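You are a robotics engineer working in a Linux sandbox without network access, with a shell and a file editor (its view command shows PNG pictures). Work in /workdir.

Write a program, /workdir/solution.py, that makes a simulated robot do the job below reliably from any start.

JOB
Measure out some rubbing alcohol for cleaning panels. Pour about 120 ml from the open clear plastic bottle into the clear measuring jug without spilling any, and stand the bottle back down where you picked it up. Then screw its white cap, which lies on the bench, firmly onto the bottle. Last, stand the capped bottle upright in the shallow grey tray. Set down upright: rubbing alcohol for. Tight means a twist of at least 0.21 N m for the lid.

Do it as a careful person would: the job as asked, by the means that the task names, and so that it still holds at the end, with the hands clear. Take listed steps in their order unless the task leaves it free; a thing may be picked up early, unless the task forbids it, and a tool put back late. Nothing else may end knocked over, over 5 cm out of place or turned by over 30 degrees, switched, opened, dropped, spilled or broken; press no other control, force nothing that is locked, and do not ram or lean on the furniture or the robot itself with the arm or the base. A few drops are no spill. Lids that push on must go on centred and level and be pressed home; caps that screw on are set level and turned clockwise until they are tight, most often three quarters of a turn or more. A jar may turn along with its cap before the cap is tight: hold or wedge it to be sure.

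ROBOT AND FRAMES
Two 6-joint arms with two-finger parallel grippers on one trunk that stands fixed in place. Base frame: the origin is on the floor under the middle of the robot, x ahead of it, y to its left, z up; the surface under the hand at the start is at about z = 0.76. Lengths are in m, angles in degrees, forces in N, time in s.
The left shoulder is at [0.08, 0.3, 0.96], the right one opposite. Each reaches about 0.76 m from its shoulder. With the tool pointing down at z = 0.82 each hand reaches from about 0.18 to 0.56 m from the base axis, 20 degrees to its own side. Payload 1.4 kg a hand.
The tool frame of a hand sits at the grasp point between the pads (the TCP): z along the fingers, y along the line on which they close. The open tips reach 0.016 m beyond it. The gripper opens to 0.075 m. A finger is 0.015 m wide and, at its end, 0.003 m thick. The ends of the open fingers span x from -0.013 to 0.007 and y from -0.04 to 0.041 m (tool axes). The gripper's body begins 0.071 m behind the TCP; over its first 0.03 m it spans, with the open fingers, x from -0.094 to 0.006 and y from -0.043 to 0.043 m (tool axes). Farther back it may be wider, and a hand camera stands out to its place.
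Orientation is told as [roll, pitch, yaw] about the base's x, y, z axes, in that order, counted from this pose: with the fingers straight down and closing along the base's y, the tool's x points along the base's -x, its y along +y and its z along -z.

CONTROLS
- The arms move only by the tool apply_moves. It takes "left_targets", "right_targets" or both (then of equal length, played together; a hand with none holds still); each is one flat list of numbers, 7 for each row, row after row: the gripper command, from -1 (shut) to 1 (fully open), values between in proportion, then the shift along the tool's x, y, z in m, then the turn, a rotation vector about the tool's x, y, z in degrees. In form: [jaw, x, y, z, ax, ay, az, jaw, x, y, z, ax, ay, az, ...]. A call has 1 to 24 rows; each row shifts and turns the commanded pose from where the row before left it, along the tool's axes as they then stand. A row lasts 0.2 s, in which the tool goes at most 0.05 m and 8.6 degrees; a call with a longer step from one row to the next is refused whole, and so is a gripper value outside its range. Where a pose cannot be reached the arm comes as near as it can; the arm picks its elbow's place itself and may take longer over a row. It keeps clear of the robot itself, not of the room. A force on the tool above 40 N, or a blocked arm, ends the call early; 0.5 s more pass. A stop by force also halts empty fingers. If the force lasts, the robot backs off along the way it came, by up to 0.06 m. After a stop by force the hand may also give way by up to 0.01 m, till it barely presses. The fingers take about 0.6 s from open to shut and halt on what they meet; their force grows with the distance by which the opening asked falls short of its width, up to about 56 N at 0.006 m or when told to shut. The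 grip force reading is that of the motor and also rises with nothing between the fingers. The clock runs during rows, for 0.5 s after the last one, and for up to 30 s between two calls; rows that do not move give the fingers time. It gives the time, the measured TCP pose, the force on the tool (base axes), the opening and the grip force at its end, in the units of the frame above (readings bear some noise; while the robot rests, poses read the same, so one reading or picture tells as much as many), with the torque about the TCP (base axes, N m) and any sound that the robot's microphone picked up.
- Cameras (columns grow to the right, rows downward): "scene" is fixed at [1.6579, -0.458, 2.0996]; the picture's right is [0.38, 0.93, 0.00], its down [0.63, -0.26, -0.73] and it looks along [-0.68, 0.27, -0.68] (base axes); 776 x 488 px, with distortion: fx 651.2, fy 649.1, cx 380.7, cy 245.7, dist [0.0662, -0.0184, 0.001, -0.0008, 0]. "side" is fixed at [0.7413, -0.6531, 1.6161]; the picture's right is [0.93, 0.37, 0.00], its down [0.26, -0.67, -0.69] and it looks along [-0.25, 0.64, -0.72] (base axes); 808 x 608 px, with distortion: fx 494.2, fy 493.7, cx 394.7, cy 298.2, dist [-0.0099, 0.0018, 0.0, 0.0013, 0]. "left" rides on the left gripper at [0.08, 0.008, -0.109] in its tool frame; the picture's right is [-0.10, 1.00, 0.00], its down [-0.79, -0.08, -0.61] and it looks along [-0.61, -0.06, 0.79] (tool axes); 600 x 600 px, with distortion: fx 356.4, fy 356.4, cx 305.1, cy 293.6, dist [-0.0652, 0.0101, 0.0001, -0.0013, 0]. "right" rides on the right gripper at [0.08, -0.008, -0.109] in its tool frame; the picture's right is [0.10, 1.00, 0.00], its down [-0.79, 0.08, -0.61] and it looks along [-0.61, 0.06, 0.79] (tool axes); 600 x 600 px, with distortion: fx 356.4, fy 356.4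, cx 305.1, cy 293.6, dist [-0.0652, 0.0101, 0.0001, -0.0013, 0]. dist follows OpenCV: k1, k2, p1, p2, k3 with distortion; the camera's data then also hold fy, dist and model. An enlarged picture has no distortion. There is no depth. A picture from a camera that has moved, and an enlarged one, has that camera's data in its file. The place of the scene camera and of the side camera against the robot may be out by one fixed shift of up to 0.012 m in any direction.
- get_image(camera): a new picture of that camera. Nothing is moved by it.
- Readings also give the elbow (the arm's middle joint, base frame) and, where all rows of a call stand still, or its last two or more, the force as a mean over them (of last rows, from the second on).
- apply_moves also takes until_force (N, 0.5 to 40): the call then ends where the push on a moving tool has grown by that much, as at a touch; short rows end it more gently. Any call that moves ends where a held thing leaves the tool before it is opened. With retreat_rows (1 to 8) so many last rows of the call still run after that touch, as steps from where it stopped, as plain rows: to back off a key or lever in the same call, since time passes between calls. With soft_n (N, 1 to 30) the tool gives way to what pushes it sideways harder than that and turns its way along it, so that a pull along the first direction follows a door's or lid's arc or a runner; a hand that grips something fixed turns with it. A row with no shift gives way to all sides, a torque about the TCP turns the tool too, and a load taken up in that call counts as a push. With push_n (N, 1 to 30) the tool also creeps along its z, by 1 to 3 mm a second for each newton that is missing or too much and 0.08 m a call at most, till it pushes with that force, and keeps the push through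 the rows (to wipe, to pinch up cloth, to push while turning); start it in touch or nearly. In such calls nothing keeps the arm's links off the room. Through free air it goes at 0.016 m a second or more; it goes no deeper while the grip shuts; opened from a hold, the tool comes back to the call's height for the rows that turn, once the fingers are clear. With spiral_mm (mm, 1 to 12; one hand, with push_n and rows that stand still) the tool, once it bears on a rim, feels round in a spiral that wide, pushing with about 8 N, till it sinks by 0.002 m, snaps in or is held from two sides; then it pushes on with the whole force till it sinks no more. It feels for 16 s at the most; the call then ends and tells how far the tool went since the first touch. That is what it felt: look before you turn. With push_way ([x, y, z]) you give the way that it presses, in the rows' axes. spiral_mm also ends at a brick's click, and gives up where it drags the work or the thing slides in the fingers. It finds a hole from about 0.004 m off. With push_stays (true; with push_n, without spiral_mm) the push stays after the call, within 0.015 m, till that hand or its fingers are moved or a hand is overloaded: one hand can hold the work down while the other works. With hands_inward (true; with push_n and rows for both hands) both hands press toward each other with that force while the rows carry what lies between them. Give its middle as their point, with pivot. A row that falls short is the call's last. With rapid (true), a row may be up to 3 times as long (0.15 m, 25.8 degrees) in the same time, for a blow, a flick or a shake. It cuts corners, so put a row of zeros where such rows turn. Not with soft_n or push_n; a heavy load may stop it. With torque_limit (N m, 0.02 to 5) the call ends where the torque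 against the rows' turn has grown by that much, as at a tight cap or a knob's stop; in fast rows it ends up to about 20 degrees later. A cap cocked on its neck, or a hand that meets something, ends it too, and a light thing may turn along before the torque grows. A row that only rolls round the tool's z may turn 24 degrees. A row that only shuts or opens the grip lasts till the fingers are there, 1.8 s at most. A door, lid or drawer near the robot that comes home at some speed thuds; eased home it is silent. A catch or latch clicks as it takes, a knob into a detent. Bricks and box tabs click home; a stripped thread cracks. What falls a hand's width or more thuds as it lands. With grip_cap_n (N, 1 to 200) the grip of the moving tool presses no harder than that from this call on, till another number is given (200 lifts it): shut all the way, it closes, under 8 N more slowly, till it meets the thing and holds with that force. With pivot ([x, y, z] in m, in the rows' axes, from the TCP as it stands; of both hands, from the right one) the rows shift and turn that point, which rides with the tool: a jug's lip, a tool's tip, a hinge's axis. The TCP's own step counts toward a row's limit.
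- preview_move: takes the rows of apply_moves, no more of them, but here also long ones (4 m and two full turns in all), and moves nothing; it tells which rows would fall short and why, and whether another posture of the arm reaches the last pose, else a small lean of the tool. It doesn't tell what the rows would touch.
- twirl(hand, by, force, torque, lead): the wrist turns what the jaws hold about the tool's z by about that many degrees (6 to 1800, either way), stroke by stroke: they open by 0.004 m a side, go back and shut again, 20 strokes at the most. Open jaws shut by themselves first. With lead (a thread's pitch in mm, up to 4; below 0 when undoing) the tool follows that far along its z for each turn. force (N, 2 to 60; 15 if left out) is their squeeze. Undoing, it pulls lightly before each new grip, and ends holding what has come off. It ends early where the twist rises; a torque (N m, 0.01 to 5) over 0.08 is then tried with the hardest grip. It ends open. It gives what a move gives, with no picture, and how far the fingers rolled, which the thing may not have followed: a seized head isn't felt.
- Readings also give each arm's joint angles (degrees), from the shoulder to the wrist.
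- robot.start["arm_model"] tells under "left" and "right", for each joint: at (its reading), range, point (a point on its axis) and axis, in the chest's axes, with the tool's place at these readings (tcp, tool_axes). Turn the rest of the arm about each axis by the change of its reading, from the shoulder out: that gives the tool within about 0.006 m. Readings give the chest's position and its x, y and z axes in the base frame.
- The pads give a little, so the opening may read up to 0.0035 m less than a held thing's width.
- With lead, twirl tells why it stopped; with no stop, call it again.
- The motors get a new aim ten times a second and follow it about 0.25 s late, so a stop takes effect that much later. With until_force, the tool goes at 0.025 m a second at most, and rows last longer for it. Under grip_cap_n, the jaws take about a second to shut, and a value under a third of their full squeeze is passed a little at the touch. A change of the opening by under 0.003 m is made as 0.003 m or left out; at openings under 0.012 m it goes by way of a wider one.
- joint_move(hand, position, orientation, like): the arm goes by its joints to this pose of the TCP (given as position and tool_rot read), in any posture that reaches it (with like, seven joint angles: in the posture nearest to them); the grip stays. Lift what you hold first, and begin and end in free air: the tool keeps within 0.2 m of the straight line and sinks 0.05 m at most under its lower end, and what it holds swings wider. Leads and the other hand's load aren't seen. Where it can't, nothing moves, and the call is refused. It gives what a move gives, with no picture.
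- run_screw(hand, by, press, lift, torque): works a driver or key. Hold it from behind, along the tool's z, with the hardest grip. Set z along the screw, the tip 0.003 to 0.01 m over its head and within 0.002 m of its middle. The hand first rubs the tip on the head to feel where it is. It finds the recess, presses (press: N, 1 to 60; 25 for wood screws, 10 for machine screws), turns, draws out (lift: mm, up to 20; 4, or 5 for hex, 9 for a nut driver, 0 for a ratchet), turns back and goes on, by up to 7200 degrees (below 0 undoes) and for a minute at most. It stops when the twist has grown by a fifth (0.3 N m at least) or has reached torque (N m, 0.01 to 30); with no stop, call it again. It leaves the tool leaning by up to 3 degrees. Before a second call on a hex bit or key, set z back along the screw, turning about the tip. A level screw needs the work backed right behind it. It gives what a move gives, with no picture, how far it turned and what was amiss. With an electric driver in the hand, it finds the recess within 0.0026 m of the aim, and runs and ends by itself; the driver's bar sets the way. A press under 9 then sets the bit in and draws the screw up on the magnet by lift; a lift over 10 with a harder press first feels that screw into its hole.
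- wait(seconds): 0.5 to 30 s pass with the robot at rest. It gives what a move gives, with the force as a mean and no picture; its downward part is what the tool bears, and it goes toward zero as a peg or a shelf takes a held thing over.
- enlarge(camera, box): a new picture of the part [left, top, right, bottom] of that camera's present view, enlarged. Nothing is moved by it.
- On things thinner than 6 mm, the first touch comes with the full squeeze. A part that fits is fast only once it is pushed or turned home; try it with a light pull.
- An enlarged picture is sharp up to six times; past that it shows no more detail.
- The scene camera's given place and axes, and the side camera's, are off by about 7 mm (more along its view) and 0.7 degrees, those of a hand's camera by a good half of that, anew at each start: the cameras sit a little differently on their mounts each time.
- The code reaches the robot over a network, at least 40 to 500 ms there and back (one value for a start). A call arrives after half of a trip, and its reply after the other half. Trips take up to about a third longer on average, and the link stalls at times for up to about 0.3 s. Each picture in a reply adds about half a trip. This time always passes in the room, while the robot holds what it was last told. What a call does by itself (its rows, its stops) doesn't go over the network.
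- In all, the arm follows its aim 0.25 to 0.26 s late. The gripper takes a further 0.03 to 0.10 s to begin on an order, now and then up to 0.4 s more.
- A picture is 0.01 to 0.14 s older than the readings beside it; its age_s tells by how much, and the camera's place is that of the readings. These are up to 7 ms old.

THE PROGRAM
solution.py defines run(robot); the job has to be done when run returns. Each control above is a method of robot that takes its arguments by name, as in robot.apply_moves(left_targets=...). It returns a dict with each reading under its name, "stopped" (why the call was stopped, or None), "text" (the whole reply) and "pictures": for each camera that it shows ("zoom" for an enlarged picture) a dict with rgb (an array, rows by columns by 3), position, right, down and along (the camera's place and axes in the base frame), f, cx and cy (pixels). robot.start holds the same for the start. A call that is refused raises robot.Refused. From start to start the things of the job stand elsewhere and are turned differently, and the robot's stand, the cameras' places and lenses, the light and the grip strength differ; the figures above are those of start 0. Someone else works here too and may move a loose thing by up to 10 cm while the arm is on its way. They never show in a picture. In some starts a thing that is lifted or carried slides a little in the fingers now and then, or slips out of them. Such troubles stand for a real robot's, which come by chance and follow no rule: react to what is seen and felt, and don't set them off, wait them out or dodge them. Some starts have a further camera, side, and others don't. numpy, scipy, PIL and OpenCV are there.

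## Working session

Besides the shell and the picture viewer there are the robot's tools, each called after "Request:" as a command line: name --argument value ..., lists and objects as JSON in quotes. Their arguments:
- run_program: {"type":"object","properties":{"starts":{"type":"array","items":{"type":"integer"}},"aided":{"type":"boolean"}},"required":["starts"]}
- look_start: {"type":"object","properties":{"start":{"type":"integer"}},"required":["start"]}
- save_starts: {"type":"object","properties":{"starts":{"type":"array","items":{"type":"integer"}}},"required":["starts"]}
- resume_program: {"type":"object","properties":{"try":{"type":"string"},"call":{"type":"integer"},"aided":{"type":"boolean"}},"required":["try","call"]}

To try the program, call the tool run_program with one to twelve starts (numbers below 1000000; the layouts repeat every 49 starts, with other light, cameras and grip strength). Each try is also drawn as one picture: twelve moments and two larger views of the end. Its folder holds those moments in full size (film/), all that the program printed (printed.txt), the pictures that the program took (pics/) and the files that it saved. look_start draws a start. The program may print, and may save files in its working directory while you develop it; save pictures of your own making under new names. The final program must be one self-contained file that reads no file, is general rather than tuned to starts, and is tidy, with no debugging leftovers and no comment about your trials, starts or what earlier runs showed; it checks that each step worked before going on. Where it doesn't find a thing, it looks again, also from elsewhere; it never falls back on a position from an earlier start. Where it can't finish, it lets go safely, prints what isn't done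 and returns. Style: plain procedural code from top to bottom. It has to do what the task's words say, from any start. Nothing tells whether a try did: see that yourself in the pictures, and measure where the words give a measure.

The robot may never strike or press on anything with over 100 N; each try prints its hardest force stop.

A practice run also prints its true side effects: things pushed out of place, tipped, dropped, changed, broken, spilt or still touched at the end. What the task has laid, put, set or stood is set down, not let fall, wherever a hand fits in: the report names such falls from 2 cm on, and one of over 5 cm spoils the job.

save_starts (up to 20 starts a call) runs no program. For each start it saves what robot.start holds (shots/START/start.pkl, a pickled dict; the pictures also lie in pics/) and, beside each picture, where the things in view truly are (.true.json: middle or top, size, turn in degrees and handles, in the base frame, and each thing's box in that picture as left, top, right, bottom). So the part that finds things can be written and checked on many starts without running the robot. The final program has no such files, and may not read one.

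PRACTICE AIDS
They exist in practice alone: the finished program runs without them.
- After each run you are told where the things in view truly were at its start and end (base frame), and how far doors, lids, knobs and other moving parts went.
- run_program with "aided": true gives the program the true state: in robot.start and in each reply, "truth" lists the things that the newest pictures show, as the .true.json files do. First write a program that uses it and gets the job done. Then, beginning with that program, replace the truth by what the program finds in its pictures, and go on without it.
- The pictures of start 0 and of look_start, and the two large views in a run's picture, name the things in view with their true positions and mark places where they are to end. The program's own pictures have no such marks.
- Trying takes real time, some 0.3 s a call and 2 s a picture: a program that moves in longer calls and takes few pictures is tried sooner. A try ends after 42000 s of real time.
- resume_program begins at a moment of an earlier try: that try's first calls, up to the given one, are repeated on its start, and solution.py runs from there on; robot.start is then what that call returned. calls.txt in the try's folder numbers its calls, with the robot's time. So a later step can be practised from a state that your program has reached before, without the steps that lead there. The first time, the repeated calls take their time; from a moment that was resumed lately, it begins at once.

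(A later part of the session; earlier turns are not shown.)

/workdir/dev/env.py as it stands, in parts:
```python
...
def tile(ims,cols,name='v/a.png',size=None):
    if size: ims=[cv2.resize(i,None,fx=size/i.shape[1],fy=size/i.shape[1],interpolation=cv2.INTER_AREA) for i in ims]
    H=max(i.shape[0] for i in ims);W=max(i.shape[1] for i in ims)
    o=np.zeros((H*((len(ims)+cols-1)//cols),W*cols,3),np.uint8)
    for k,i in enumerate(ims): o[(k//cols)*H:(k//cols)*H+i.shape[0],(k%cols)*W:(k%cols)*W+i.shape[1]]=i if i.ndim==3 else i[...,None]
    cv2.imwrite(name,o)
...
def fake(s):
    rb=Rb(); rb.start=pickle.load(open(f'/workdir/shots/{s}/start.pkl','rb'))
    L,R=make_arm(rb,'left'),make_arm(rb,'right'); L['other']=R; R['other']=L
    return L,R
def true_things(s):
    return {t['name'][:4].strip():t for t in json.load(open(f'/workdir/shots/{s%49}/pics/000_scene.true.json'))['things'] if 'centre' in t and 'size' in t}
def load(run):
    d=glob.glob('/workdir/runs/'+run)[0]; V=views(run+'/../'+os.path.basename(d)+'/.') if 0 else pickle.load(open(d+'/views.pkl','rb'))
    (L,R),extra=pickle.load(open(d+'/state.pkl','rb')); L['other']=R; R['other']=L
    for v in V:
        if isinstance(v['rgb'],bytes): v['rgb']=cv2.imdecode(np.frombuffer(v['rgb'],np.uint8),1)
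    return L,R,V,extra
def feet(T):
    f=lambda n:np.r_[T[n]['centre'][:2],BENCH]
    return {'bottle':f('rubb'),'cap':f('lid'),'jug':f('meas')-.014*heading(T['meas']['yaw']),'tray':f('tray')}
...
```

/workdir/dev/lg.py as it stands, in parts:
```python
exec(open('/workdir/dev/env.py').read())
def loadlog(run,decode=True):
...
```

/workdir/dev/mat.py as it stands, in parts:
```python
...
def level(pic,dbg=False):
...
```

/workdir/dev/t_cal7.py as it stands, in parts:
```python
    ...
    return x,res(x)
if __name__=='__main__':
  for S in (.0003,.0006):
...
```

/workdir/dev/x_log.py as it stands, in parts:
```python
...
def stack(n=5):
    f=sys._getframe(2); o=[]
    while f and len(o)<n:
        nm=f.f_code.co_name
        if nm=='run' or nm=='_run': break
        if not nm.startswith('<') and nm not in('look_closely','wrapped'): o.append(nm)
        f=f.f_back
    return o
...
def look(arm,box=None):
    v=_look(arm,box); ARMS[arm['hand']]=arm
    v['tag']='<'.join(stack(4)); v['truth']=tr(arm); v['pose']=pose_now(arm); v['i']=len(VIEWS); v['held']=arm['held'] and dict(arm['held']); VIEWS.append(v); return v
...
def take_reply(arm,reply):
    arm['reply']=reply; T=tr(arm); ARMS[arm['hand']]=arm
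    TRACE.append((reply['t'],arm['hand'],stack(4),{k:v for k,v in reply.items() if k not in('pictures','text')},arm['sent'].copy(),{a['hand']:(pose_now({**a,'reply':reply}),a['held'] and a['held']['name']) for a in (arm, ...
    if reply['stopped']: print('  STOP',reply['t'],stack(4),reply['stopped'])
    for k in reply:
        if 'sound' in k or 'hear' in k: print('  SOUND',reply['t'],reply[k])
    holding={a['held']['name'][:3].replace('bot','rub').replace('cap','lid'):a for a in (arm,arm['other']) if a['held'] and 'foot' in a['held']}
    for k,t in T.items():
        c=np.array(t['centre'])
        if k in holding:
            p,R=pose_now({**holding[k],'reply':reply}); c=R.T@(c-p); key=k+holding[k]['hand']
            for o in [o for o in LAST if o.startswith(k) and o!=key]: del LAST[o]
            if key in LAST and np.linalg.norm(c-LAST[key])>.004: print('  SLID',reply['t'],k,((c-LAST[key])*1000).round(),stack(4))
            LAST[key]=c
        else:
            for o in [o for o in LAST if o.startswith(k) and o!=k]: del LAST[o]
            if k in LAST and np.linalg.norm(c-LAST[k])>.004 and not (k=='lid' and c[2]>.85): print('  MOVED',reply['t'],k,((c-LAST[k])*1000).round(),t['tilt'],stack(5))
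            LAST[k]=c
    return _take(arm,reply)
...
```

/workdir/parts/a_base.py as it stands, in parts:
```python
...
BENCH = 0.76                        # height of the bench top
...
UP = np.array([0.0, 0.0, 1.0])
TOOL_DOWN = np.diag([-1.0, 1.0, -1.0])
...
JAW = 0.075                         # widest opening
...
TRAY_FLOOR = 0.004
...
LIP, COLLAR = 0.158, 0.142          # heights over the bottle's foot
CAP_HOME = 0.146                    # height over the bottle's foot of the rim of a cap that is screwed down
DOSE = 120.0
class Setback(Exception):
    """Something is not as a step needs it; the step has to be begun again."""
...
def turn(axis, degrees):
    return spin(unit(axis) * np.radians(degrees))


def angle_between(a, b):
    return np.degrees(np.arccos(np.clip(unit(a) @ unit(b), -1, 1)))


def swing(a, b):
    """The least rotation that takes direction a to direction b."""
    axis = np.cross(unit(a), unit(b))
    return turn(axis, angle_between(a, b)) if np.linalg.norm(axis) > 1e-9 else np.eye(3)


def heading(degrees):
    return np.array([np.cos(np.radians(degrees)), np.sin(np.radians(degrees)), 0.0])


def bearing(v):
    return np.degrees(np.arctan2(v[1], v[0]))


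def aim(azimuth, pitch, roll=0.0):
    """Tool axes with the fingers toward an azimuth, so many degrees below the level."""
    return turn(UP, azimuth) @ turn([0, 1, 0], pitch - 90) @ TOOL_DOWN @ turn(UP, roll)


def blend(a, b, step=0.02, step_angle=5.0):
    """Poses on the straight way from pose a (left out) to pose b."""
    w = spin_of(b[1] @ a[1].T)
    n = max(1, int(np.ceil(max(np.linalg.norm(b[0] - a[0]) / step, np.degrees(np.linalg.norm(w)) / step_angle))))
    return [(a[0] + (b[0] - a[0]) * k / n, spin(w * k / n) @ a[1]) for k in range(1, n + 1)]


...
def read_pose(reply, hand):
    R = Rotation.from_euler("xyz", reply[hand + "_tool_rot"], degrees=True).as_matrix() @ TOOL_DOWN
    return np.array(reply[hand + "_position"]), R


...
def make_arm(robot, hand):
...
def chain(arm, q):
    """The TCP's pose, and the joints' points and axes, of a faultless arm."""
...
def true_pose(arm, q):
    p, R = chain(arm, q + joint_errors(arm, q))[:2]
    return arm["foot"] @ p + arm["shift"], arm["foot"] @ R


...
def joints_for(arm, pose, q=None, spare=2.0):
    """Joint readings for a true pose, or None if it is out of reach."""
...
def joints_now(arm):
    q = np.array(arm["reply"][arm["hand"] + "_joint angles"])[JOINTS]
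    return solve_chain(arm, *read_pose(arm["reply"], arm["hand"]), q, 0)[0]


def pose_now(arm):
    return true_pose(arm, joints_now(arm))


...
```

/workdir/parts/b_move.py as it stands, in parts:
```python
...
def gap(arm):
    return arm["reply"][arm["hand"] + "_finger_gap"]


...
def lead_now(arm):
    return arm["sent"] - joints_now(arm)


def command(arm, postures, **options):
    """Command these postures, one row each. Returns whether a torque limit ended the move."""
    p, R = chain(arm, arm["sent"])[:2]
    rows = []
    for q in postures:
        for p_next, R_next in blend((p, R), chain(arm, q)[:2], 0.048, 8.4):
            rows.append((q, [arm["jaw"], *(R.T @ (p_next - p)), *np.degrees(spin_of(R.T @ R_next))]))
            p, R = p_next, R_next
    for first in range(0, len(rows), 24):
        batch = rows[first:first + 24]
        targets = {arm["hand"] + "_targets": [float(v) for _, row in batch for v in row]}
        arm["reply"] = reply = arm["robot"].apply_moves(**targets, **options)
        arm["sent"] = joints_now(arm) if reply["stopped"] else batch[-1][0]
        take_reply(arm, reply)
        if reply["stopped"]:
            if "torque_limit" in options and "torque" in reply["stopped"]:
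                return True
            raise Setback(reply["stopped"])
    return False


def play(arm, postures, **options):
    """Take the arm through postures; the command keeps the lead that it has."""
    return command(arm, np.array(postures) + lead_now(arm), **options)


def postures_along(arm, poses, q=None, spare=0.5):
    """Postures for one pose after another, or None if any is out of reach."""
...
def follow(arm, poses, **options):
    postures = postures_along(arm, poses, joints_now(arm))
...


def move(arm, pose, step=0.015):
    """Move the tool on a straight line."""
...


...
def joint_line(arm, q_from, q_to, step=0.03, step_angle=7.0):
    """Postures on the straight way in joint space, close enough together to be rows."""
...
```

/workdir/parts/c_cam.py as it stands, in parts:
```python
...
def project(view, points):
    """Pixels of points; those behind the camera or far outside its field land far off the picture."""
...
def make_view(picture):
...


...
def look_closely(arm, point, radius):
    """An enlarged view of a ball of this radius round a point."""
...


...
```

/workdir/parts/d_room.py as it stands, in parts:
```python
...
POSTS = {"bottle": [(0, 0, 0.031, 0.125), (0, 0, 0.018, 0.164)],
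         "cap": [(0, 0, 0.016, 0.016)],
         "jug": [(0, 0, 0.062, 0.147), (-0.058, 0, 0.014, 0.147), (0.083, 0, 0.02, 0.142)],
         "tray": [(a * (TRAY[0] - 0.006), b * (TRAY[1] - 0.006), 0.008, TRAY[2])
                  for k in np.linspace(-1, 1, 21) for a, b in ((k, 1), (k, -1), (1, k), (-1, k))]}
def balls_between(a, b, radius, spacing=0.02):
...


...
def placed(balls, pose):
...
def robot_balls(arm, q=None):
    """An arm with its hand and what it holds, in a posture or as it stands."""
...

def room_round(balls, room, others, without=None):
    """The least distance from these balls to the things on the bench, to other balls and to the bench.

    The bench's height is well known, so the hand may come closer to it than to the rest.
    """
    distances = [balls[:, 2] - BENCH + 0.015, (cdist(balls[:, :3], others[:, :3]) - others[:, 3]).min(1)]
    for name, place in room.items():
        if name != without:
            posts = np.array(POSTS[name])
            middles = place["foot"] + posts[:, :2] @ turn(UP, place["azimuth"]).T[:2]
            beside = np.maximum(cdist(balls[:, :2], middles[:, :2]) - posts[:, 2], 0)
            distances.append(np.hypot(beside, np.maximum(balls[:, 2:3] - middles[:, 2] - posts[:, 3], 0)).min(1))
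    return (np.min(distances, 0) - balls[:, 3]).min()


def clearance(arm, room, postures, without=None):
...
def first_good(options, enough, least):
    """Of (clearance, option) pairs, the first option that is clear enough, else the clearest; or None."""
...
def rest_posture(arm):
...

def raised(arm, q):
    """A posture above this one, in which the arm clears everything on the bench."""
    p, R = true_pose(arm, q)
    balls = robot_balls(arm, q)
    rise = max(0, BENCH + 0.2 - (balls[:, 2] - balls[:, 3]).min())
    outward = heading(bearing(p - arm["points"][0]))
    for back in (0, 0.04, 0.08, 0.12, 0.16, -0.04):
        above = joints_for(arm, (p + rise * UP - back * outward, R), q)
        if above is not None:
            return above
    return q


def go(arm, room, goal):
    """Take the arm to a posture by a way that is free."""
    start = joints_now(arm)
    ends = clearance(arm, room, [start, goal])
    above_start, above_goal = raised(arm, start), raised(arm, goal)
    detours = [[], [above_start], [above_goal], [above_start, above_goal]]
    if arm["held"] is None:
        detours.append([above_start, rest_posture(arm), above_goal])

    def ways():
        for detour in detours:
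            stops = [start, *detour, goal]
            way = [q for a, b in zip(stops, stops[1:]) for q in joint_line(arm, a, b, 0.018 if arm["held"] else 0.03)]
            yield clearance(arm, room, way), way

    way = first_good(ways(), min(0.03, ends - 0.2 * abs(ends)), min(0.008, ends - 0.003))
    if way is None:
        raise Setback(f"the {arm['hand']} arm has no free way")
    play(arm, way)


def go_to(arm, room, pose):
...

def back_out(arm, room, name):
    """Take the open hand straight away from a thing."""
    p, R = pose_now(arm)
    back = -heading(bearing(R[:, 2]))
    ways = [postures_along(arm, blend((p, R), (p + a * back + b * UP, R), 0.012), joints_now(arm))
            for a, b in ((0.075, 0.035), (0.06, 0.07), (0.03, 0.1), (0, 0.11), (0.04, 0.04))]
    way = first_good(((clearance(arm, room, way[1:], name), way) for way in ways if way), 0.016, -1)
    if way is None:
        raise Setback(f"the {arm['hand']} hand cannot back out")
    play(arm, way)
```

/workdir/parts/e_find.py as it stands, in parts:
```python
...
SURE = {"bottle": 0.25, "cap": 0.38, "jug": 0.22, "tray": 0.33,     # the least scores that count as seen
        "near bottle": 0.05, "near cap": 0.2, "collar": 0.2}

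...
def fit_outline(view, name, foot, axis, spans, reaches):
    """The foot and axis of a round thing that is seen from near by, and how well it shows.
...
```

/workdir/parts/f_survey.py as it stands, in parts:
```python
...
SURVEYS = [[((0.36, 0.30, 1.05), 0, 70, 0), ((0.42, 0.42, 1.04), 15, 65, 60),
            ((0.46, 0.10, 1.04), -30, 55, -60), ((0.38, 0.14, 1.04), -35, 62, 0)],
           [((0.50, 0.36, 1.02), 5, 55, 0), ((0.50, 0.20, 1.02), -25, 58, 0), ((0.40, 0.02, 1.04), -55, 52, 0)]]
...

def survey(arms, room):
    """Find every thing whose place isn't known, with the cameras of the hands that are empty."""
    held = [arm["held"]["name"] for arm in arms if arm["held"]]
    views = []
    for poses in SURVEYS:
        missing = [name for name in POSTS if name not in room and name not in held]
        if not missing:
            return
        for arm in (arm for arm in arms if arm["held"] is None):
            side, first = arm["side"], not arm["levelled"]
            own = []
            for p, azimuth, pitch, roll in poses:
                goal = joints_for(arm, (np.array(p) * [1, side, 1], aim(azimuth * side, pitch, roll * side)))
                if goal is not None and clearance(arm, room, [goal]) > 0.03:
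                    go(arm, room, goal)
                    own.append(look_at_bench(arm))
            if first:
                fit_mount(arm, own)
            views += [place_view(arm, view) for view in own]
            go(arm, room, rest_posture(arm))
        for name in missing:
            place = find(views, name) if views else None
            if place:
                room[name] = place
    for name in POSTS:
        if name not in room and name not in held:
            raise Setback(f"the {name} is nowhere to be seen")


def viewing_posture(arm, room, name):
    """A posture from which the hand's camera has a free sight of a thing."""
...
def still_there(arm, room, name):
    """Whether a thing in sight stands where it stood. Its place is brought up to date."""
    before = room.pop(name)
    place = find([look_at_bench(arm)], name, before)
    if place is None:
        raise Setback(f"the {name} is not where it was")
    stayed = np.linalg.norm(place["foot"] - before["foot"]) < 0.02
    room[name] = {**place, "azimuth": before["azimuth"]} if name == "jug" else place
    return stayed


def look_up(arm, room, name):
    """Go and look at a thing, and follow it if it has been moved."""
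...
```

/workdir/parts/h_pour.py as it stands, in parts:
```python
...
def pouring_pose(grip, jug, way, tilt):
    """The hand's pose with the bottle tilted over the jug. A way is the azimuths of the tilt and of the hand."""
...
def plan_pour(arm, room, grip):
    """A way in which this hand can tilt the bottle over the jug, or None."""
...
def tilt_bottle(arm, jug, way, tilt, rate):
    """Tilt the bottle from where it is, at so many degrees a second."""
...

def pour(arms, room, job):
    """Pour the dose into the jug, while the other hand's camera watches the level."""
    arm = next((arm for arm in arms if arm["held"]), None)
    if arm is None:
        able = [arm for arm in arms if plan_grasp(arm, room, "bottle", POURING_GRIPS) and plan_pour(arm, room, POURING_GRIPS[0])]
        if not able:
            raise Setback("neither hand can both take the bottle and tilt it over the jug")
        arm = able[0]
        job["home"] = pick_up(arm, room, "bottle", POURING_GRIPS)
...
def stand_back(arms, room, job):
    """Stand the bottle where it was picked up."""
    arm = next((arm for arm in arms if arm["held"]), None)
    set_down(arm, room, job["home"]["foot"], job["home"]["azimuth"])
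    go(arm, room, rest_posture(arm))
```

```bash
cd /workdir; cp -r parts parts_v1; python3 - <<'E'
import re
def sub(f,a,b):
    s=open(f).read(); assert s.count(a)==1,(f,a,s.count(a)); open(f,'w').write(s.replace(a,b))
f='parts/d_room.py'
sub(f,'''def room_round(balls, room, others, without=None):''','''def posts_of(name, place):
    """A thing's posts as x, y, radius and the height of their tops."""
    posts = np.array(POSTS[name])
    middles = place["foot"] + posts[:, :2] @ turn(UP, place["azimuth"]).T[:2]
    return np.c_[middles[:, :2], posts[:, 2], middles[:, 2] + posts[:, 3]]


def room_round(balls, room, others, without=None):''')
sub(f,'''            posts = np.array(POSTS[name])
            middles = place["foot"] + posts[:, :2] @ turn(UP, place["azimuth"]).T[:2]
            beside = np.maximum(cdist(balls[:, :2], middles[:, :2]) - posts[:, 2], 0)
            distances.append(np.hypot(beside, np.maximum(balls[:, 2:3] - middles[:, 2] - posts[:, 3], 0)).min(1))
''','''            posts = posts_of(name, place)
            beside = np.maximum(cdist(balls[:, :2], posts[:, :2]) - posts[:, 2], 0)
            distances.append(np.hypot(beside, np.maximum(balls[:, 2:3] - posts[:, 3], 0)).min(1))
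''')
sub(f,'''def raised(arm, q):
    """A posture above this one, in which the arm clears everything on the bench."""''','''def raised(arm, q, height):
    """A posture above this one, in which the arm and its load are at least so high over the bench."""''')
sub(f,'BENCH + 0.2 - (balls','BENCH + height - (balls')
sub(f,'''    above_start, above_goal = raised(arm, start), raised(arm, goal)
    detours = [[], [above_start], [above_goal], [above_start, above_goal]]
    if arm["held"] is None:
        detours.append([above_start, rest_posture(arm), above_goal])
''','''    detours = [[]]
    for height in (0.07, 0.2):
        above_start, above_goal = raised(arm, start, height), raised(arm, goal, height)
        detours += [[above_start], [above_goal], [above_start, above_goal]]
    if arm["held"] is None:
        detours.append([above_start, rest_posture(arm), above_goal])
''')
sub(f,'"""Take the arm to a posture by a way that is free."""','"""Take the arm to a posture by the lowest way that is free."""')
sub(f,'''def back_out(arm, room, name):''','''def rest(arm, room):
    go(arm, room, rest_posture(arm))


def back_out(arm, room, name):''')
f='parts/e_find.py'
sub(f,'''"near bottle": 0.05, "near cap": 0.2, "collar": 0.2}''','''"near bottle": 0.16, "near cap": 0.3, "neck": 0.14}''')
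f='parts/f_survey.py'
sub(f,'''def survey(arms, room):
    """Find every thing whose place isn't known, with the cameras of the hands that are empty."""
    held = [arm["held"]["name"] for arm in arms if arm["held"]]
    views = []
    for poses in SURVEYS:
        missing = [name for name in POSTS if name not in room and name not in held]
        if not missing:
            return
        for arm in (arm for arm in arms if arm["held"] is None):
''','''def survey(arms, room, names):
    """Find those of these things whose places aren't known, with both hands' cameras."""
    views = []
    for poses in SURVEYS:
        missing = [name for name in names if name not in room]
        if not missing:
            return
        for arm in arms:
''')
sub(f,'''            go(arm, room, rest_posture(arm))
        for name in missing:''','''            rest(arm, room)
        for name in missing:''')
sub(f,'''    for name in POSTS:
        if name not in room and name not in held:''','''    for name in names:
        if name not in room:''')
sub(f,'''    room[name] = {**place, "azimuth": before["azimuth"]} if name == "jug" else place
''','''    room[name] = {**place, "azimuth": before["azimuth"]} if stayed and name == "jug" else place
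''')
E
cat > parts/g_grasp.py <<'E'


# ---------------------------------------------------------------- picking up and setting down
# A grip, and likewise arm["held"], is the foot and the axis of a round thing in the tool's axes.

def grip_of(pitch, height, depth):
    """The grip with the TCP so high over a thing's foot and so far beyond its axis."""
    R = aim(0, pitch)
    return {"foot": R.T @ [-depth, 0, -height], "axis": R.T @ UP}


GRIPS = {"bottle": [grip_of(22, 0.072, 0.006), grip_of(17, 0.08, 0.006), grip_of(27, 0.076, 0.002)],
         "cap": [grip_of(50, 0.0215, -0.005), grip_of(44, 0.022, -0.005)]}
# How each thing is picked up: its width, the jaws' opening, and where the hand halts to look, behind
# and above the grasp.
PICKS = {"bottle": (0.062, JAW, 0.075, 0.015), "cap": (0.032, 0.055, 0.02, 0.035)}
SQUEEZE = 25                        # N
CARRY = 0.04                        # how far a thing is lifted off the bench
FAN = np.array([0, 10, -10, 20, -20, 30, -30, 40, -40, 50, -50, 60, -60, 75, -75])  # azimuths off the radial one
FINE = [0.004, 0.003, 0.002, 0.0012, 0.0008, 0.0005, 0.0003, 0.0002, 0.0002]        # reaches for enlarged views


def holding_pose(grip, azimuth, foot, axis=UP):
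    """The pose of a hand that points to an azimuth and has a thing in this grip, at this foot and along this axis."""
    R = aim(azimuth, 0)
    R = swing(UP, axis) @ swing(R @ grip["axis"], UP) @ R
    return foot - R @ grip["foot"], R


def held_place(arm):
    p, R = pose_now(arm)
    return p + R @ arm["held"]["foot"], R @ arm["held"]["axis"]


def note_held(arm, foot, axis):
    p, R = pose_now(arm)
    arm["held"].update(foot=R.T @ (foot - p), axis=R.T @ axis)


def see_near(arm, name, foot, axis, spans):
    """The foot and axis of the bottle or the cap right before the hand's camera, or None."""
    if name == "cap":
        view, reaches = look_closely(arm, foot + 0.008 * axis, 0.04), FINE
    else:
        view, reaches = look(arm), [0.006, 0.004, 0.003, 0.002, 0.0015, 0.001, 0.0007, 0.0005, 0.0005]
    foot, axis, score = fit_outline(view, "near " + name, foot, axis, spans, reaches)
    return (foot, axis) if score > SURE["near " + name] else None


def see_standing(arm, name, foot, span):
    """The exact foot of a thing that should stand before the hand's camera."""
    seen = see_near(arm, name, foot, UP, [span, span, 0.003, 0, 0])
    if seen is None or np.linalg.norm(seen[0] - foot) > 0.02:
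        raise Setback(f"the {name} does not stand where the hand expects it")
    return seen[0]


def check_held(arm):
    """See how the thing now lies in the fingers."""
    seen = see_near(arm, arm["held"]["name"], *held_place(arm), [0.002, 0.008, 0.012, 0.02, 0.12])
    if seen:
        note_held(arm, *seen)


def front_pose(name, grip, azimuth, foot):
    behind, above = PICKS[name][2:]
    return holding_pose(grip, azimuth, foot - behind * heading(azimuth) + above * UP)


def grasp_postures(arm, name, grip, azimuth, foot):
    front, grasp = front_pose(name, grip, azimuth, foot), holding_pose(grip, azimuth, foot)
    return postures_along(arm, [front, *blend(front, grasp, 0.03), holding_pose(grip, azimuth, foot + CARRY * UP)], spare=4)


def plan_grasp(arm, room, name):
    """The grip and the azimuth with which the hand gets at a thing freely, or None."""
    foot = room[name]["foot"]

    def options():
        for grip in GRIPS[name]:
            for azimuth in bearing(foot - arm["points"][0]) + FAN:
                way = grasp_postures(arm, name, grip, azimuth, foot)
                if way:
                    yield clearance(arm, room, way, name), (grip, azimuth)

    return first_good(options(), 0.016, 0.004)


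def take_hold(arm, room, name, grip, azimuth):
    """Close the hand on a thing where it stands."""
    (width, opening), foot = PICKS[name][:2], room[name]["foot"]
    set_jaw(arm, opening)
    go_to(arm, room, front_pose(name, grip, azimuth, foot))
    foot = see_standing(arm, name, foot, 0.7 * width)
    settle(arm, front_pose(name, grip, azimuth, foot), 0.002)
    move(arm, holding_pose(grip, azimuth, foot), 0.01)
    settle(arm, holding_pose(grip, azimuth, foot))
    foot = see_standing(arm, name, foot, 0.008)
    settle(arm, holding_pose(grip, azimuth, foot))
    free_lead = lead_now(arm)
    set_jaw(arm, 0, grip_cap_n=SQUEEZE)
    if not width - 0.007 < gap(arm) < width + 0.003:
        raise Setback(f"the fingers did not close on the {name}")
    stood = np.r_[foot[:2], room.pop(name)["foot"][2]]
    arm["held"] = {"name": name, "width": width, "free_lead": free_lead, "stood": stood, "lifted": False}
    note_held(arm, foot, UP)


def pick_up(arm, room, name):
    """Take a thing off the bench."""
    look_up(arm, room, name)
    plan = plan_grasp(arm, room, name)
    if plan is None:
        raise Setback(f"the {arm['hand']} hand cannot get at the {name}")
    take_hold(arm, room, name, *plan)
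    held = arm["held"]
    held["lifted"] = True
    for height in (0.025, CARRY):
        move(arm, holding_pose(held, plan[1], held["stood"] + height * UP), 0.008)
    check_held(arm)


def plan_put(arm, room, grip, spots):
    """The first of these spots at which the hand can set a thing down, and the azimuth for it; or None."""
    def options():
        for foot in spots:
            for azimuth in bearing(foot - arm["points"][0]) + FAN:
                way = postures_along(arm, [holding_pose(grip, azimuth, foot + z * UP) for z in (CARRY, 0)], spare=4)
                if way:
                    yield clearance(arm, room, way, "bottle"), (foot, azimuth)

    return first_good(options(), 0.014, 0.003)


def bring_over(arm, room, spots):
    """Take what the hand holds over one of these spots. Returns the spot and the hand's azimuth."""
    plan = plan_put(arm, room, arm["held"], spots)
    if plan is None:
        raise Setback(f"the {arm['hand']} hand has no room to set the {arm['held']['name']} down")
    go_to(arm, room, holding_pose(arm["held"], plan[1], plan[0] + CARRY * UP))
    return plan


def let_go(arm, room):
    """Open the hand round a thing that stands, back out, and see that it still stands."""
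    name, foot = arm["held"]["name"], np.r_[held_place(arm)[0][:2], arm["held"]["stood"][2]]
    arm["held"], room[name] = None, {"foot": foot, "azimuth": 0.0}
    set_jaw(arm, PICKS[name][1])
    back_out(arm, room, name)
    room[name]["foot"][:2] = see_standing(arm, name, foot, 0.01)[:2]
    rest(arm, room)


def set_down(arm, room, foot, azimuth):
    """Lower what the hand holds onto the spot under it, and let go."""
    held = arm["held"]
    check_held(arm)
    near = holding_pose(held, azimuth, foot + 0.008 * UP)
    move(arm, near, 0.008)
    settle(arm, near, 0.002)
    move(arm, holding_pose(held, azimuth, foot), 0.004)
    for depth in (0.002, 0.006, 0.012):
        # The command gives up the lead that carried the weight, so that the hand stays still when it opens.
        unloaded = joints_for(arm, holding_pose(held, azimuth, foot - depth * UP), joints_now(arm), 0.5)
        if unloaded is None:
            raise Setback(f"the {arm['hand']} hand cannot reach where it has to go")
        command(arm, joint_line(arm, arm["sent"], unloaded + held["free_lead"], 0.005, 1.0))
        stands, axis = held_place(arm)
        if stands[2] < foot[2] + 0.003:
            break
    if stands[2] > foot[2] + 0.01 or angle_between(axis, UP) > 8:
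        raise Setback(f"the {held['name']} does not stand yet")
    held["stood"] = foot
    let_go(arm, room)


def pick_bottle_for(arms, room, spots):
    """Pick the bottle up with a hand that can also set it down at one of these spots. Returns that arm."""
    for arm in arms[::-1]:
        plan = plan_grasp(arm, room, "bottle")
        if plan and plan_put(arm, room, plan[0], spots):
            pick_up(arm, room, "bottle")
            return arm
    raise Setback("neither hand can take the bottle to where it has to go")


def carry_bottle(arms, room, spot):
    arm = next((arm for arm in arms if arm["held"]), None) or pick_bottle_for(arms, room, [spot])
    set_down(arm, room, *bring_over(arm, room, [spot]))
E
cat > parts/i_cap.py <<'E'


# ---------------------------------------------------------------- capping
# One hand holds the bottle where it stands between the arms; the other faces it and turns the cap in strokes.

STEADYING_GRIP = grip_of(15, 0.088, -0.003)     # keeps the holder's fingers out of the capper's way
STROKE = 50                                     # degrees
TWIST = 0.3                                     # N m


def stroke_start(capper, holder_azimuth):
    return holder_azimuth - 157 * capper["side"] + STROKE / 2


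def plan_station(capper, room):
    """A spot for the bottle, and the holder's azimuth, at which both hands can do their parts; or None."""
    holder, stands = capper["other"], room["bottle"]["foot"]
    edge = min(posts_of(name, place)[:, 0].min() for name, place in room.items())
    spots = [np.array([x, y, BENCH]) for x in np.arange(max(0.38, edge + 0.04), 0.58, 0.02)
             for y in np.arange(-0.12, 0.15, 0.02)]
    body = balls_between(0.031 * UP, 0.13 * UP, 0.031)

    def options():
        for spot in [stands, *sorted(spots, key=lambda spot: np.linalg.norm(spot - stands))]:
            there = {**room, "bottle": {"foot": spot, "azimuth": 0.0}}
            rest_of_room = {name: room[name] for name in ("jug", "tray")}
            if spot is not stands and room_round(placed(body, (spot + 0.02 * UP, np.eye(3))), room,
                                                 robot_balls(holder), "bottle") < 0.025:
                continue
            for azimuth in capper["side"] * np.array([100, 90, 80, 110, 70]):
                holding = grasp_postures(holder, "bottle", STEADYING_GRIP, azimuth, spot)
                turning = holding and postures_along(capper, [
                    holding_pose(GRIPS["cap"][0], stroke_start(capper, azimuth) - turned, spot + height * UP)
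                    for turned, height in ((0, LIP + 0.04), (0, CAP_HOME), (STROKE + 3, CAP_HOME))], spare=4)
                if turning:
                    clear = min(clearance(holder, rest_of_room, holding), clearance(capper, rest_of_room, turning))
                    if clear > 0.004 and ("cap" not in room or plan_grasp(capper, there, "cap")):
                        yield clear, (spot, azimuth)

    return first_good(options(), 0.012, 0.004)


def see_cap(capper, foot, axis, on_neck):
    """Find the cap, and under it the neck, with the capper's camera.

    Returns the cap's foot and axis, its offset from the bottle's axis and its height over the bottle's foot.
    """
    bottle, upright = held_place(capper["other"])
    view = look_closely(capper, (foot + bottle + LIP * upright) / 2, 0.042)
    foot, axis, cap_score = fit_outline(view, "near cap", foot, axis, [0.006, 0.006, 0.006, 0.04, 0.08], FINE)
    rims = np.array([0.0165 * heading(a) + z * UP for a in range(0, 360, 15) for z in (-0.0003, 0.016)])
    cv2.fillConvexPoly(view["free"], cv2.convexHull(project(view, foot + rims @ swing(UP, axis).T).astype(np.int32)), 0)
    if on_neck:
        guess, spans = foot - (LIP + CAP_HOME) / 2 * upright, [0.0005, 0.0005, 0.009, 0, 0]
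    else:
        guess, spans = bottle, [0.008, 0.008, 0.005, 0, 0]
    bottle, _, neck_score = fit_outline(view, "neck", guess, upright, spans, FINE[2 * on_neck:])
    if cap_score < SURE["near cap"] or neck_score < SURE["neck"]:
        raise Setback("the cap or the bottle's neck is not where the hand expects it")
    note_held(capper["other"], bottle, upright)
    height = (foot - bottle) @ upright
    return foot, axis, np.linalg.norm(foot - bottle - height * upright), height


def over_neck(capper, grip, azimuth, height):
    foot, axis = held_place(capper["other"])
    return holding_pose(grip, azimuth, foot + height * axis, axis)


def swivel(capper, degrees, step, sink=0.0, **options):
    """Turn the hand about the bottle's axis, counterclockwise from above. Returns whether it met a stop."""
    (p, R), (foot, axis) = pose_now(capper), held_place(capper["other"])
    parts = np.linspace(0, 1, int(np.ceil(abs(degrees) / step)) + 2)[1:]
    return follow(capper, [(foot + turn(axis, degrees * k) @ (p - foot) - sink * k * axis, turn(axis, degrees * k) @ R)
                           for k in parts], **options)


def hand_azimuth(arm):
    return bearing(np.cross(pose_now(arm)[1][:, 1], UP))


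def seat_cap(capper, azimuth):
    """Set the cap level over the neck and give it a first turn. Returns whether it has sunk onto the neck."""
    held = capper["held"]
    for height in (0.02, 0.005, 0.005, 0.005, 0.005):
        settle(capper, over_neck(capper, held, azimuth, LIP + height), 0.0007)
        foot, axis, offset, _ = see_cap(capper, *held_place(capper), False)
        note_held(capper, foot, axis)
        if height < 0.01 and offset < 0.001:
            break
    free_lead = lead_now(capper)
    for height in (LIP + 0.002, LIP - 0.001, LIP - 0.005, CAP_HOME):
        move(capper, over_neck(capper, held, azimuth, height), 0.002)
    swivel(capper, -STROKE, 3, 0.003, torque_limit=TWIST)
    command(capper, joint_line(capper, capper["sent"], joints_now(capper) + free_lead, 0.003, 1.0))
    foot, axis, _, height = see_cap(capper, *held_place(capper), True)
    note_held(capper, foot, axis)
    if height < CAP_HOME + 0.005 and angle_between(axis, held_place(capper["other"])[1]) < 6:
        return True
    swivel(capper, azimuth - hand_azimuth(capper), 5)
    move(capper, over_neck(capper, held, azimuth, LIP + 0.02), 0.004)
    return False


def tighten(capper, azimuth):
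    """Turn the cap clockwise, stroke by stroke, until it has stopped the hand twice running."""
    stops = 0
    for _ in range(18):
        set_jaw(capper, 0.05)
        swivel(capper, azimuth - hand_azimuth(capper), 7)
        foot, upright = held_place(capper["other"])
        _, axis, _, height = see_cap(capper, foot + (CAP_HOME + 0.001) * upright, upright, True)
        if height > CAP_HOME + 0.005 or angle_between(axis, upright) > 6:
            raise Setback("the cap sits askew on the neck")
        if stops == 2:
            return
        settle(capper, over_neck(capper, GRIPS["cap"][0], azimuth, height), 0.0015)
        set_jaw(capper, 0, grip_cap_n=32)
        if abs(gap(capper) - 0.031) > 0.003:
            raise Setback("the fingers did not close on the cap")
        stops = stops + 1 if swivel(capper, -STROKE, 3, 0.0005, torque_limit=TWIST) else 0
    raise Setback("the cap does not get tight")


def screw_cap(arms, room, job):
    """Screw the cap onto the bottle."""
    for capper in arms:
        plan = plan_station(capper, room)
        if plan:
            break
    else:
        raise Setback("the hands have no room to screw the cap on")
    holder, (spot, holder_azimuth) = capper["other"], plan
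    azimuth = stroke_start(capper, holder_azimuth)
    if np.linalg.norm(spot - room["bottle"]["foot"]) > 0.001:
        carry_bottle(arms, room, spot)
    if "cap" in job["loose"]:
        pick_up(capper, room, "cap")
    else:
        set_jaw(capper, 0.05)
    grip = capper["held"] or GRIPS["cap"][0]
    go_to(capper, room, holding_pose(grip, azimuth, room["bottle"]["foot"] + (LIP + 0.035) * UP))
    take_hold(holder, room, "bottle", STEADYING_GRIP, holder_azimuth)
    if capper["held"]:
        check_held(capper)
        if not any(seat_cap(capper, azimuth) for _ in range(4)):
            raise Setback("the cap does not go onto the neck")
        capper["held"] = None
        job["loose"].remove("cap")
    else:
        move(capper, over_neck(capper, grip, azimuth, LIP))
    tighten(capper, azimuth)
    back_out(capper, room, None)
    rest(capper, room)
    let_go(holder, room)
E
cat > parts/j_run.py <<'E'


# ---------------------------------------------------------------- the tray, and the job as a whole

def tray_spots(room):
    """The middle of the tray's floor, and spots round it."""
    middle = room["tray"]["foot"] + TRAY_FLOOR * UP
    return [middle] + [middle + r * heading(a) for r in (0.025, 0.05) for a in range(0, 360, 45)]


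def stand_in_tray(arms, room, job):
    """Stand the capped bottle in the tray."""
    arm = pick_bottle_for(arms, room, tray_spots(room))
    watcher = arm["other"]
    for _ in range(3):
        plan = bring_over(arm, room, tray_spots(room))
        go(watcher, room, viewing_posture(watcher, room, "tray"))
        stayed = still_there(watcher, room, "tray")
        rest(watcher, room)
        if stayed:
            return set_down(arm, room, *plan)
    raise Setback("the tray does not stay where it is")


def rise(arms):
    """Lift both hands clear of whatever stands on the bench."""
    for arm in arms:
        p = pose_now(arm)[0]
        above = (np.r_[p[:2], BENCH + 0.275], aim(bearing(p - arm["points"][0]), 62))
        play(arm, joint_line(arm, joints_now(arm), joints_for(arm, above)))


def regroup(arms, room):
    """Put down whatever is held, where it stood, and take the hands out of the way."""
    for arm in sorted(arms, key=lambda arm: (bool(arm["held"]), bool(arm["held"] and arm["held"]["lifted"]))):
        if arm["held"] is None:
            set_jaw(arm, JAW)
            if clearance(arm, room, [joints_now(arm)]) < 0.02 or len(room) < len(POSTS):
                back_out(arm, room, None)
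            rest(arm, room)
        elif arm["held"]["lifted"]:
            set_down(arm, room, *bring_over(arm, room, [arm["held"]["stood"]]))
        else:
            let_go(arm, room)


def carry_out(step, words, arms, room, job):
    """Do a step. After a setback, clear the hands, look round and begin it again. Returns whether it is done."""
    for attempt in range(8):
        try:
            if attempt:
                regroup(arms, room)
            held = [arm["held"]["name"] for arm in arms if arm["held"]]
            survey(arms, room, [name for name in job["loose"] if name not in held])
            step(arms, room, job)
            return True
        except (Setback, robot_refused(arms)) as setback:
            print(f"While {words}: {setback}.")
    return False


def robot_refused(arms):
    return arms[0]["robot"].Refused


def run(robot):
    arms = [make_arm(robot, "left"), make_arm(robot, "right")]
    arms[0]["other"], arms[1]["other"] = arms[1], arms[0]
    room, job = {}, {"loose": list(POSTS)}
    steps = [(pour, "pouring 120 ml into the jug"), (stand_back, "standing the bottle back"),
             (screw_cap, "screwing the cap on"), (stand_in_tray, "standing the bottle in the tray")]
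    rise(arms)
    while steps and carry_out(*steps[0], arms, room, job):
        del steps[0]
    if not steps:
        print("The job is done.")
        return
    try:
        regroup(arms, room)
    except (Setback, robot.Refused) as setback:
        print(f"While clearing the hands: {setback}.")
    print("Not done:", "; ".join(words for _, words in steps) + ".")
E
python3 - <<'E'
f='/workdir/parts/h_pour.py'; s=open(f).read()
a=s.index('def pour(arms')
s=s[:a]+'''def bring_to_jug(arm, room):
    """Take the bottle over the jug, and the other hand to where it sees the jug's wall. Returns the way to tilt."""
    watcher = arm["other"]
    for _ in range(3):
        way = plan_pour(arm, room, arm["held"])
        if way is None:
            break
        go_to(arm, room, pouring_pose(arm["held"], room["jug"]["foot"], way, 0))
        go(watcher, room, viewing_posture(watcher, room, "jug"))
        if still_there(watcher, room, "jug"):
            return way
        rest(watcher, room)
    raise Setback("the hand cannot tilt the bottle over the jug")


def pour(arms, room, job):
    """Pour the dose into the jug, while the other hand's camera watches the level."""
    if "volume" in job:
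        return
    able = (arm for arm in arms if plan_grasp(arm, room, "bottle") and plan_pour(arm, room, GRIPS["bottle"][0]))
    arm = next(able, None)
    if arm is None:
        raise Setback("neither hand can both take the bottle and tilt it over the jug")
    pick_up(arm, room, "bottle")
    job.setdefault("home", arm["held"]["stood"])
    way = bring_to_jug(arm, room)
    watcher, jug = arm["other"], room["jug"]["foot"]
    check_held(arm)
    try:
        tilt_bottle(arm, jug, way, 60, 20)
        check_held(arm)
        settle(arm, pouring_pose(arm["held"], jug, way, 60), 0.003)
        gauge = make_gauge(watcher, jug)
        tilt, job["volume"] = 92, 0.0
        for _ in range(3):
            tilt = let_flow(arm, jug, way, gauge, job["volume"], tilt) - 3
            tilt_bottle(arm, jug, way, 50, 35)
            wait(arm, 2)
            job["volume"] = look_at_jug(watcher, gauge)
            if job["volume"] > DOSE - 9:
                break
    finally:
        if arm["held"]:
            tilt_bottle(arm, jug, way, 0, 25)
            wait(arm, 1)
    rest(watcher, room)
    print(f"About {job['volume']:.0f} ml are in the jug.")


def stand_back(arms, room, job):
    """Stand the bottle where it was picked up."""
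    carry_bottle(arms, room, job["home"])
'''
open(f,'w').write(s)
E
cat > dev/t_plan.py <<'E'
exec(open('/workdir/dev/env.py').read())
def put(arm,q):
    p,R=chain(arm,q)[:2]; r=dict(arm['reply']); h=arm['hand']
    r[h+'_position']=p; r[h+'_tool_rot']=Rotation.from_matrix(R@TOOL_DOWN.T).as_euler('xyz',degrees=True); r[h+'_joint angles']=np.insert(q,2,0)
    arm['reply']=arm['other']['reply']=r; arm['sent']=q
def jaw(arm,g): arm['reply']=arm['other']['reply']={**arm['reply'],arm['hand']+'_finger_gap':g}
LOG=[]
def command(arm,way,**o):
    who=sys._getframe(2).f_code.co_name
    if who in('go','back_out'):
        c=clearance(arm,ROOM,way[1:] or way if isinstance(way,list) else way,'bottle' if who=='back_out' else None)
        t=max(angle_between(true_pose(arm,q)[1]@arm['held']['axis'],UP) for q in way) if arm['held'] else 0
        z=max((lambda P:(P[0]+P[1]@arm['held']['foot'])[2])(true_pose(arm,q)) for q in way)-BENCH if arm['held'] else 0
        if c<.008 or t>12 or z>.08 and z<.17 and arm['held']['name']=='bottle': LOG.append('%s:%s/%.0f%s%s'%(arm['hand'][0],sys._getframe(3).f_code.co_name[:6],c*1000,'/t%.0f'%t if t>12 else '','/z%.0f'%(z*1e3) if z>.08 else ''))
    put(arm,way[-1]); return 'torque_limit' in o
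def settle(arm,pose,*a,**k): put(arm,postures_along(arm,[pose],joints_now(arm))[0])
def set_jaw(arm,o,**k): jaw(arm,o or (.059 if pose_now(arm)[1][2,2]>-.6 else .031))
def see_near(arm,name,foot,axis,spans): return foot,axis
def still_there(*a): return True
def wait(*a): pass
def make_gauge(*a): pass
def let_flow(arm,jug,way,*a): tilt_bottle(arm,jug,way,105,20); return 100
def look_at_jug(*a): return 120
def see_cap(capper,foot,axis,on):
    if on: 
        c=clearance(capper,{},[joints_now(capper)]) if 0 else 0
    return foot,axis,0,.147
_ps=plan_station
def plan_station(c,room):
    t=time.time(); r=_ps(c,room); LOG.append('S%s %s'%(c['hand'][0],r and '(%.2f,%.2f) d%.0f a%d'%(*r[0][:2],1000*np.linalg.norm(r[0]-room['bottle']['foot']),r[1]))+' %.0fs'%(time.time()-t)); return r
_th=take_hold
def take_hold(arm,room,name,grip,az):
    c=clearance(arm,room,grasp_postures(arm,name,grip,az,room[name]['foot'])[:-1],name)
    LOG.append('[%s%s%s]'%(arm['hand'][0].upper(),name[0],' c%.0f'%(c*1000) if c<.012 else '')); _th(arm,room,name,grip,az)
def mkroom(s):
    T=true_things(s); F=feet(T)
    return {n:{'foot':F[n],'azimuth':T[k]['yaw'] if n in('jug','tray') else 0} for n,k in (('bottle','rubb'),('cap','lid'),('jug','meas'),('tray','tray'))}
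_p=print
def print(*a,**k): pass
def dry(s,room=None):
    global ROOM
    L,R=fake(0); ROOM=room=room or mkroom(s); LOG.clear(); t=time.time(); job={'loose':list(POSTS)}
    put(L,rest_posture(L)); put(R,rest_posture(R))
    try:
        for st in (pour,stand_back,screw_cap,stand_in_tray): st([L,R],room,job)
    except Exception as e:
        import traceback; LOG.append('!!!! %r %s'%(e,[f.name for f in traceback.extract_tb(e.__traceback__)][1:]))
    _p(s,' '.join(LOG),'%.0fs'%(time.time()-t),flush=True)
if __name__=='__main__':
    for s in (map(int,sys.argv[1:]) if sys.argv[1:] else range(49)): dry(s)
E
export OMP_NUM_THREADS=1 OPENBLAS_NUM_THREADS=1; (timeout 550 python3 dev/t_plan.py $(seq 0 2 48) > /tmp/p0 &  timeout 550 python3 dev/t_plan.py $(seq 1 2 48) > /tmp/p1; wait); sort -n /tmp/p0 /tmp/p1 | cut -c1-220
```

```text
0 [Lb] Sl (0.47,0.12) d36 a110 1s [Rb] [Lc] [Rb] l:screw_/8 [Rb] 3s
1 [Lb] Sl (0.54,0.02) d84 a100 1s [Rb] [Lc] [Rb] l:screw_/8 [Rb] 3s
2 [Lb] Sl (0.50,0.06) d149 a90 3s [Rb] [Lc] [Rb] l:screw_/8 [Rb] !!!! Setback('the right arm has no free way') ['stand_in_tray', 'bring_over', 'go_to', 'go'] 5s
3 [Lb] Sl (0.40,0.04) d54 a70 2s [Rb] [Lc] [Rb] l:screw_/8 [Rb] 4s
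4 [Lb] Sl (0.48,-0.08) d110 a90 1s [Rb] [Lc c9] [Rb] l:screw_/8 [Rb] 4s
5 [Lb] Sl (0.46,-0.10) d74 a90 1s [Rb] [Lc] [Rb] l:screw_/8 [Rb] 4s
6 [Lb] Sl (0.44,-0.06) d108 a80 1s [Rb] [Lc] [Rb] l:screw_/8 [Rb] 4s
7 [Lb] Sl (0.43,0.16) d0 a100 0s [Lc] [Rb] l:screw_/8 [Rb] 2s
8 [Lb] Sl (0.49,0.00) d88 a80 1s [Rb] [Lc] [Rb] l:screw_/8 [Rb] 4s
9 [Lb] Sl (0.49,0.15) d0 a100 0s [Lc] [Rb] l:screw_/8 [Rb] r:go_to/38/t19/z200 2s
10 [Lb] Sl (0.50,-0.04) d90 a100 1s [Rb] [Lc c4] [Rb] l:screw_/8 [Rb] 4s
11 [Lb] Sl (0.53,0.06) d191 a90 2s [Rb] [Lc] [Rb] l:screw_/8 [Rb] 4s
12 [Lb] Sl (0.54,0.00) d148 a100 3s [Rb] [Lc c9] [Rb] l:screw_/8 [Rb] 6s
13 [Lb] Sl (0.49,-0.06) d54 a90 1s [Rb] [Lc] [Rb] l:screw_/8 [Rb] 3s
14 [Lb] Sl (0.47,0.06) d44 a110 1s [Rb] [Lc] [Rb] l:screw_/8 [Rb] r:go_to/37/t14/z200 4s
15 [Lb] Sl (0.56,0.10) d43 a100 7s [Rb] [Lc] [Rb c9] l:screw_/8 [Rb] 9s
16 [Lb] Sl (0.49,0.15) d0 a100 0s [Lc] [Rb] l:screw_/8 [Rb] r:go_to/36/t13/z200 2s
17 [Lb] Sl (0.54,0.00) d17 a100 0s [Rb] [Lc] [Rb] l:screw_/8 [Rb] r:go_to/12/t32/z200 3s
18 [Lb] Sl (0.54,0.00) d101 a100 6s [Rb] [Lc c4] l:go_to/23/t13/z237 [Rb] l:screw_/8 [Rb] r:go_to/35/t15/z200 8s
19 [Lb] Sl (0.46,-0.10) d177 a90 0s [Rb] [Lc] [Rb] l:screw_/8 [Rb] 3s
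20 [Lb] Sl (0.42,-0.12) d113 a80 1s [Rb] [Lc c10] [Rb] l:screw_/8 [Rb] r:go_to/29/t23/z200 4s
21 [Lb] Sl (0.50,-0.04) d160 a100 1s [Rb] [Lc] [Rb] l:screw_/8 [Rb] 3s
22 [Lb] Sl (0.46,0.10) d75 a80 2s [Rb] [Lc] [Rb] l:screw_/8 [Rb] r:go_to/36/t16/z200 5s
23 [Lb] Sl (0.54,0.00) d15 a100 0s [Rb] [Lc] [Rb] l:screw_/8 [Rb] 3s
24 [Lb] Sl (0.50,-0.04) d38 a100 0s [Rb] [Lc] [Rb] l:screw_/8 [Rb] 3s
25 [Lb] Sl (0.50,0.08) d42 a100 1s [Rb] [Lc] [Rb] l:screw_/8 [Rb] 3s
26 [Lb] Sl (0.42,-0.12) d117 a80 2s [Rb] [Lc c12] [Rb] l:screw_/8 [Rb] r:go_to/29/t23/z200 5s
27 [Lb] Sl (0.45,0.11) d0 a100 0s [Lc] [Rb] l:screw_/8 [Rb] 2s
28 [Lb] Sl (0.48,0.10) d0 a100 0s [Lc] [Rb] l:screw_/8 [Rb] 3s
29 [Lb] Sl (0.38,-0.11) d0 a90 0s [Lc] [Rb] l:screw_/8 [Rb] 2s
30 [Lb] Sl (0.55,0.04) d168 a100 1s [Rb] [Lc] [Rb] l:screw_/8 [Rb] r:go_to/37/t13/z200 4s
31 [Lb] Sl (0.55,0.04) d0 a100 0s [Lc] [Rb] l:screw_/8 [Rb] r:go_to/36/t14/z200 2s
32 [Lb] Sl (0.42,-0.10) d0 a90 0s [Lc] [Rb] l:screw_/8 [Rb] 3s
33 [Lb] Sl (0.40,-0.10) d118 a90 2s [Rb] [Lc] [Rb] l:screw_/8 [Rb] 4s
34 [Lb] Sl (0.44,0.00) d168 a100 6s [Rb] [Lc] [Rb] l:screw_/8 [Rb] 8s
35 [Lb] Sl (0.39,0.04) d274 a100 12s [Rb] [Lc] [Rb] l:screw_/8 [Rb] r:go_to/15/t24/z200 15s
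36 [Lb] Sl (0.48,0.03) d0 a100 0s [Lc] [Rb] l:screw_/8 [Rb] r:go_to/8/t27/z200 2s
37 [Lb] Sl (0.48,-0.01) d0 a100 0s [Lc] [Rb] l:screw_/8 [Rb] 3s
38 [Lb] Sl (0.52,0.06) d49 a100 1s [Rb] [Lc] [Rb] l:screw_/8 [Rb] 4s
39 [Lb] Sl (0.52,-0.02) d22 a100 0s [Rb] [Lc] [Rb] l:screw_/8 [Rb] 3s
40 [Lb c12] Sl (0.50,0.04) d22 a90 1s [Rb] [Lc c8] [Rb] l:screw_/8 [Rb] 4s
41 [Lb] Sl (0.48,-0.06) d111 a90 1s [Rb] [Lc c11] [Rb] l:screw_/8 [Rb] 4s
42 [Lb] Sl (0.52,0.14) d0 a100 0s [Lc] [Rb] l:screw_/8 [Rb] 2s
43 [Lb] Sl (0.49,-0.04) d151 a100 1s [Rb] [Lc] [Rb] l:screw_/8 [Rb] 4s
44 [Lb] Sl (0.50,0.10) d0 a100 0s [Lc] [Rb] l:screw_/8 [Rb] 2s
45 [Lb] Sl (0.50,-0.04) d107 a100 1s [Rb] [Lc] [Rb] l:screw_/8 [Rb] r:go_to/14/t25/z200 4s
46 [Lb] Sl (0.56,0.07) d0 a100 0s [Lc] [Rb] l:screw_/8 [Rb] r:go_to/38/z86 2s
47 [Lb] Sl (0.54,0.02) d160 a100 1s [Rb] [Lc] [Rb] l:screw_/8 [Rb] 4s
48 [Lb] Sl (0.43,0.03) d0 a100 0s [Lc] [Rb] l:screw_/8 [Rb] 2s
```

```bash
cd /workdir; cat > /tmp/a.py <<'E'
exec(open('/workdir/dev/t_plan.py').read().split("if __name__")[0])
ims=[]
for s in (3,8,11,20,26,29,33,34,35,43,30,6):
    st=pickle.load(open(f'shots/{s}/start.pkl','rb')); v=make_view(st['pictures']['scene']); room=mkroom(s)
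    X,Y=np.mgrid[.2:.9:.002,-.5:.4:.002]; uv=project(v,np.stack([X,Y,X*0+BENCH],-1)).astype(np.float32)
    im=cv2.remap(bgr(v,.7),uv,None,cv2.INTER_LINEAR)
    edge=min(posts_of(n,p)[:,0].min() for n,p in room.items())
    for x,c in ((edge,(0,0,255)),(.4,(0,255,0)),(.6,(0,255,0))): cv2.line(im,(0,int((x-.2)/.002)),(450,int((x-.2)/.002)),c,1)
    for y in (-.12,.15): cv2.line(im,(int((y+.5)/.002),0),(int((y+.5)/.002),350),(0,255,0),1)
    cv2.putText(im,str(s),(5,20),0,.7,(0,0,255),2); ims.append(im)
tile(ims,4)
E
python3 /tmp/a.py
```

```text
(no output)
```

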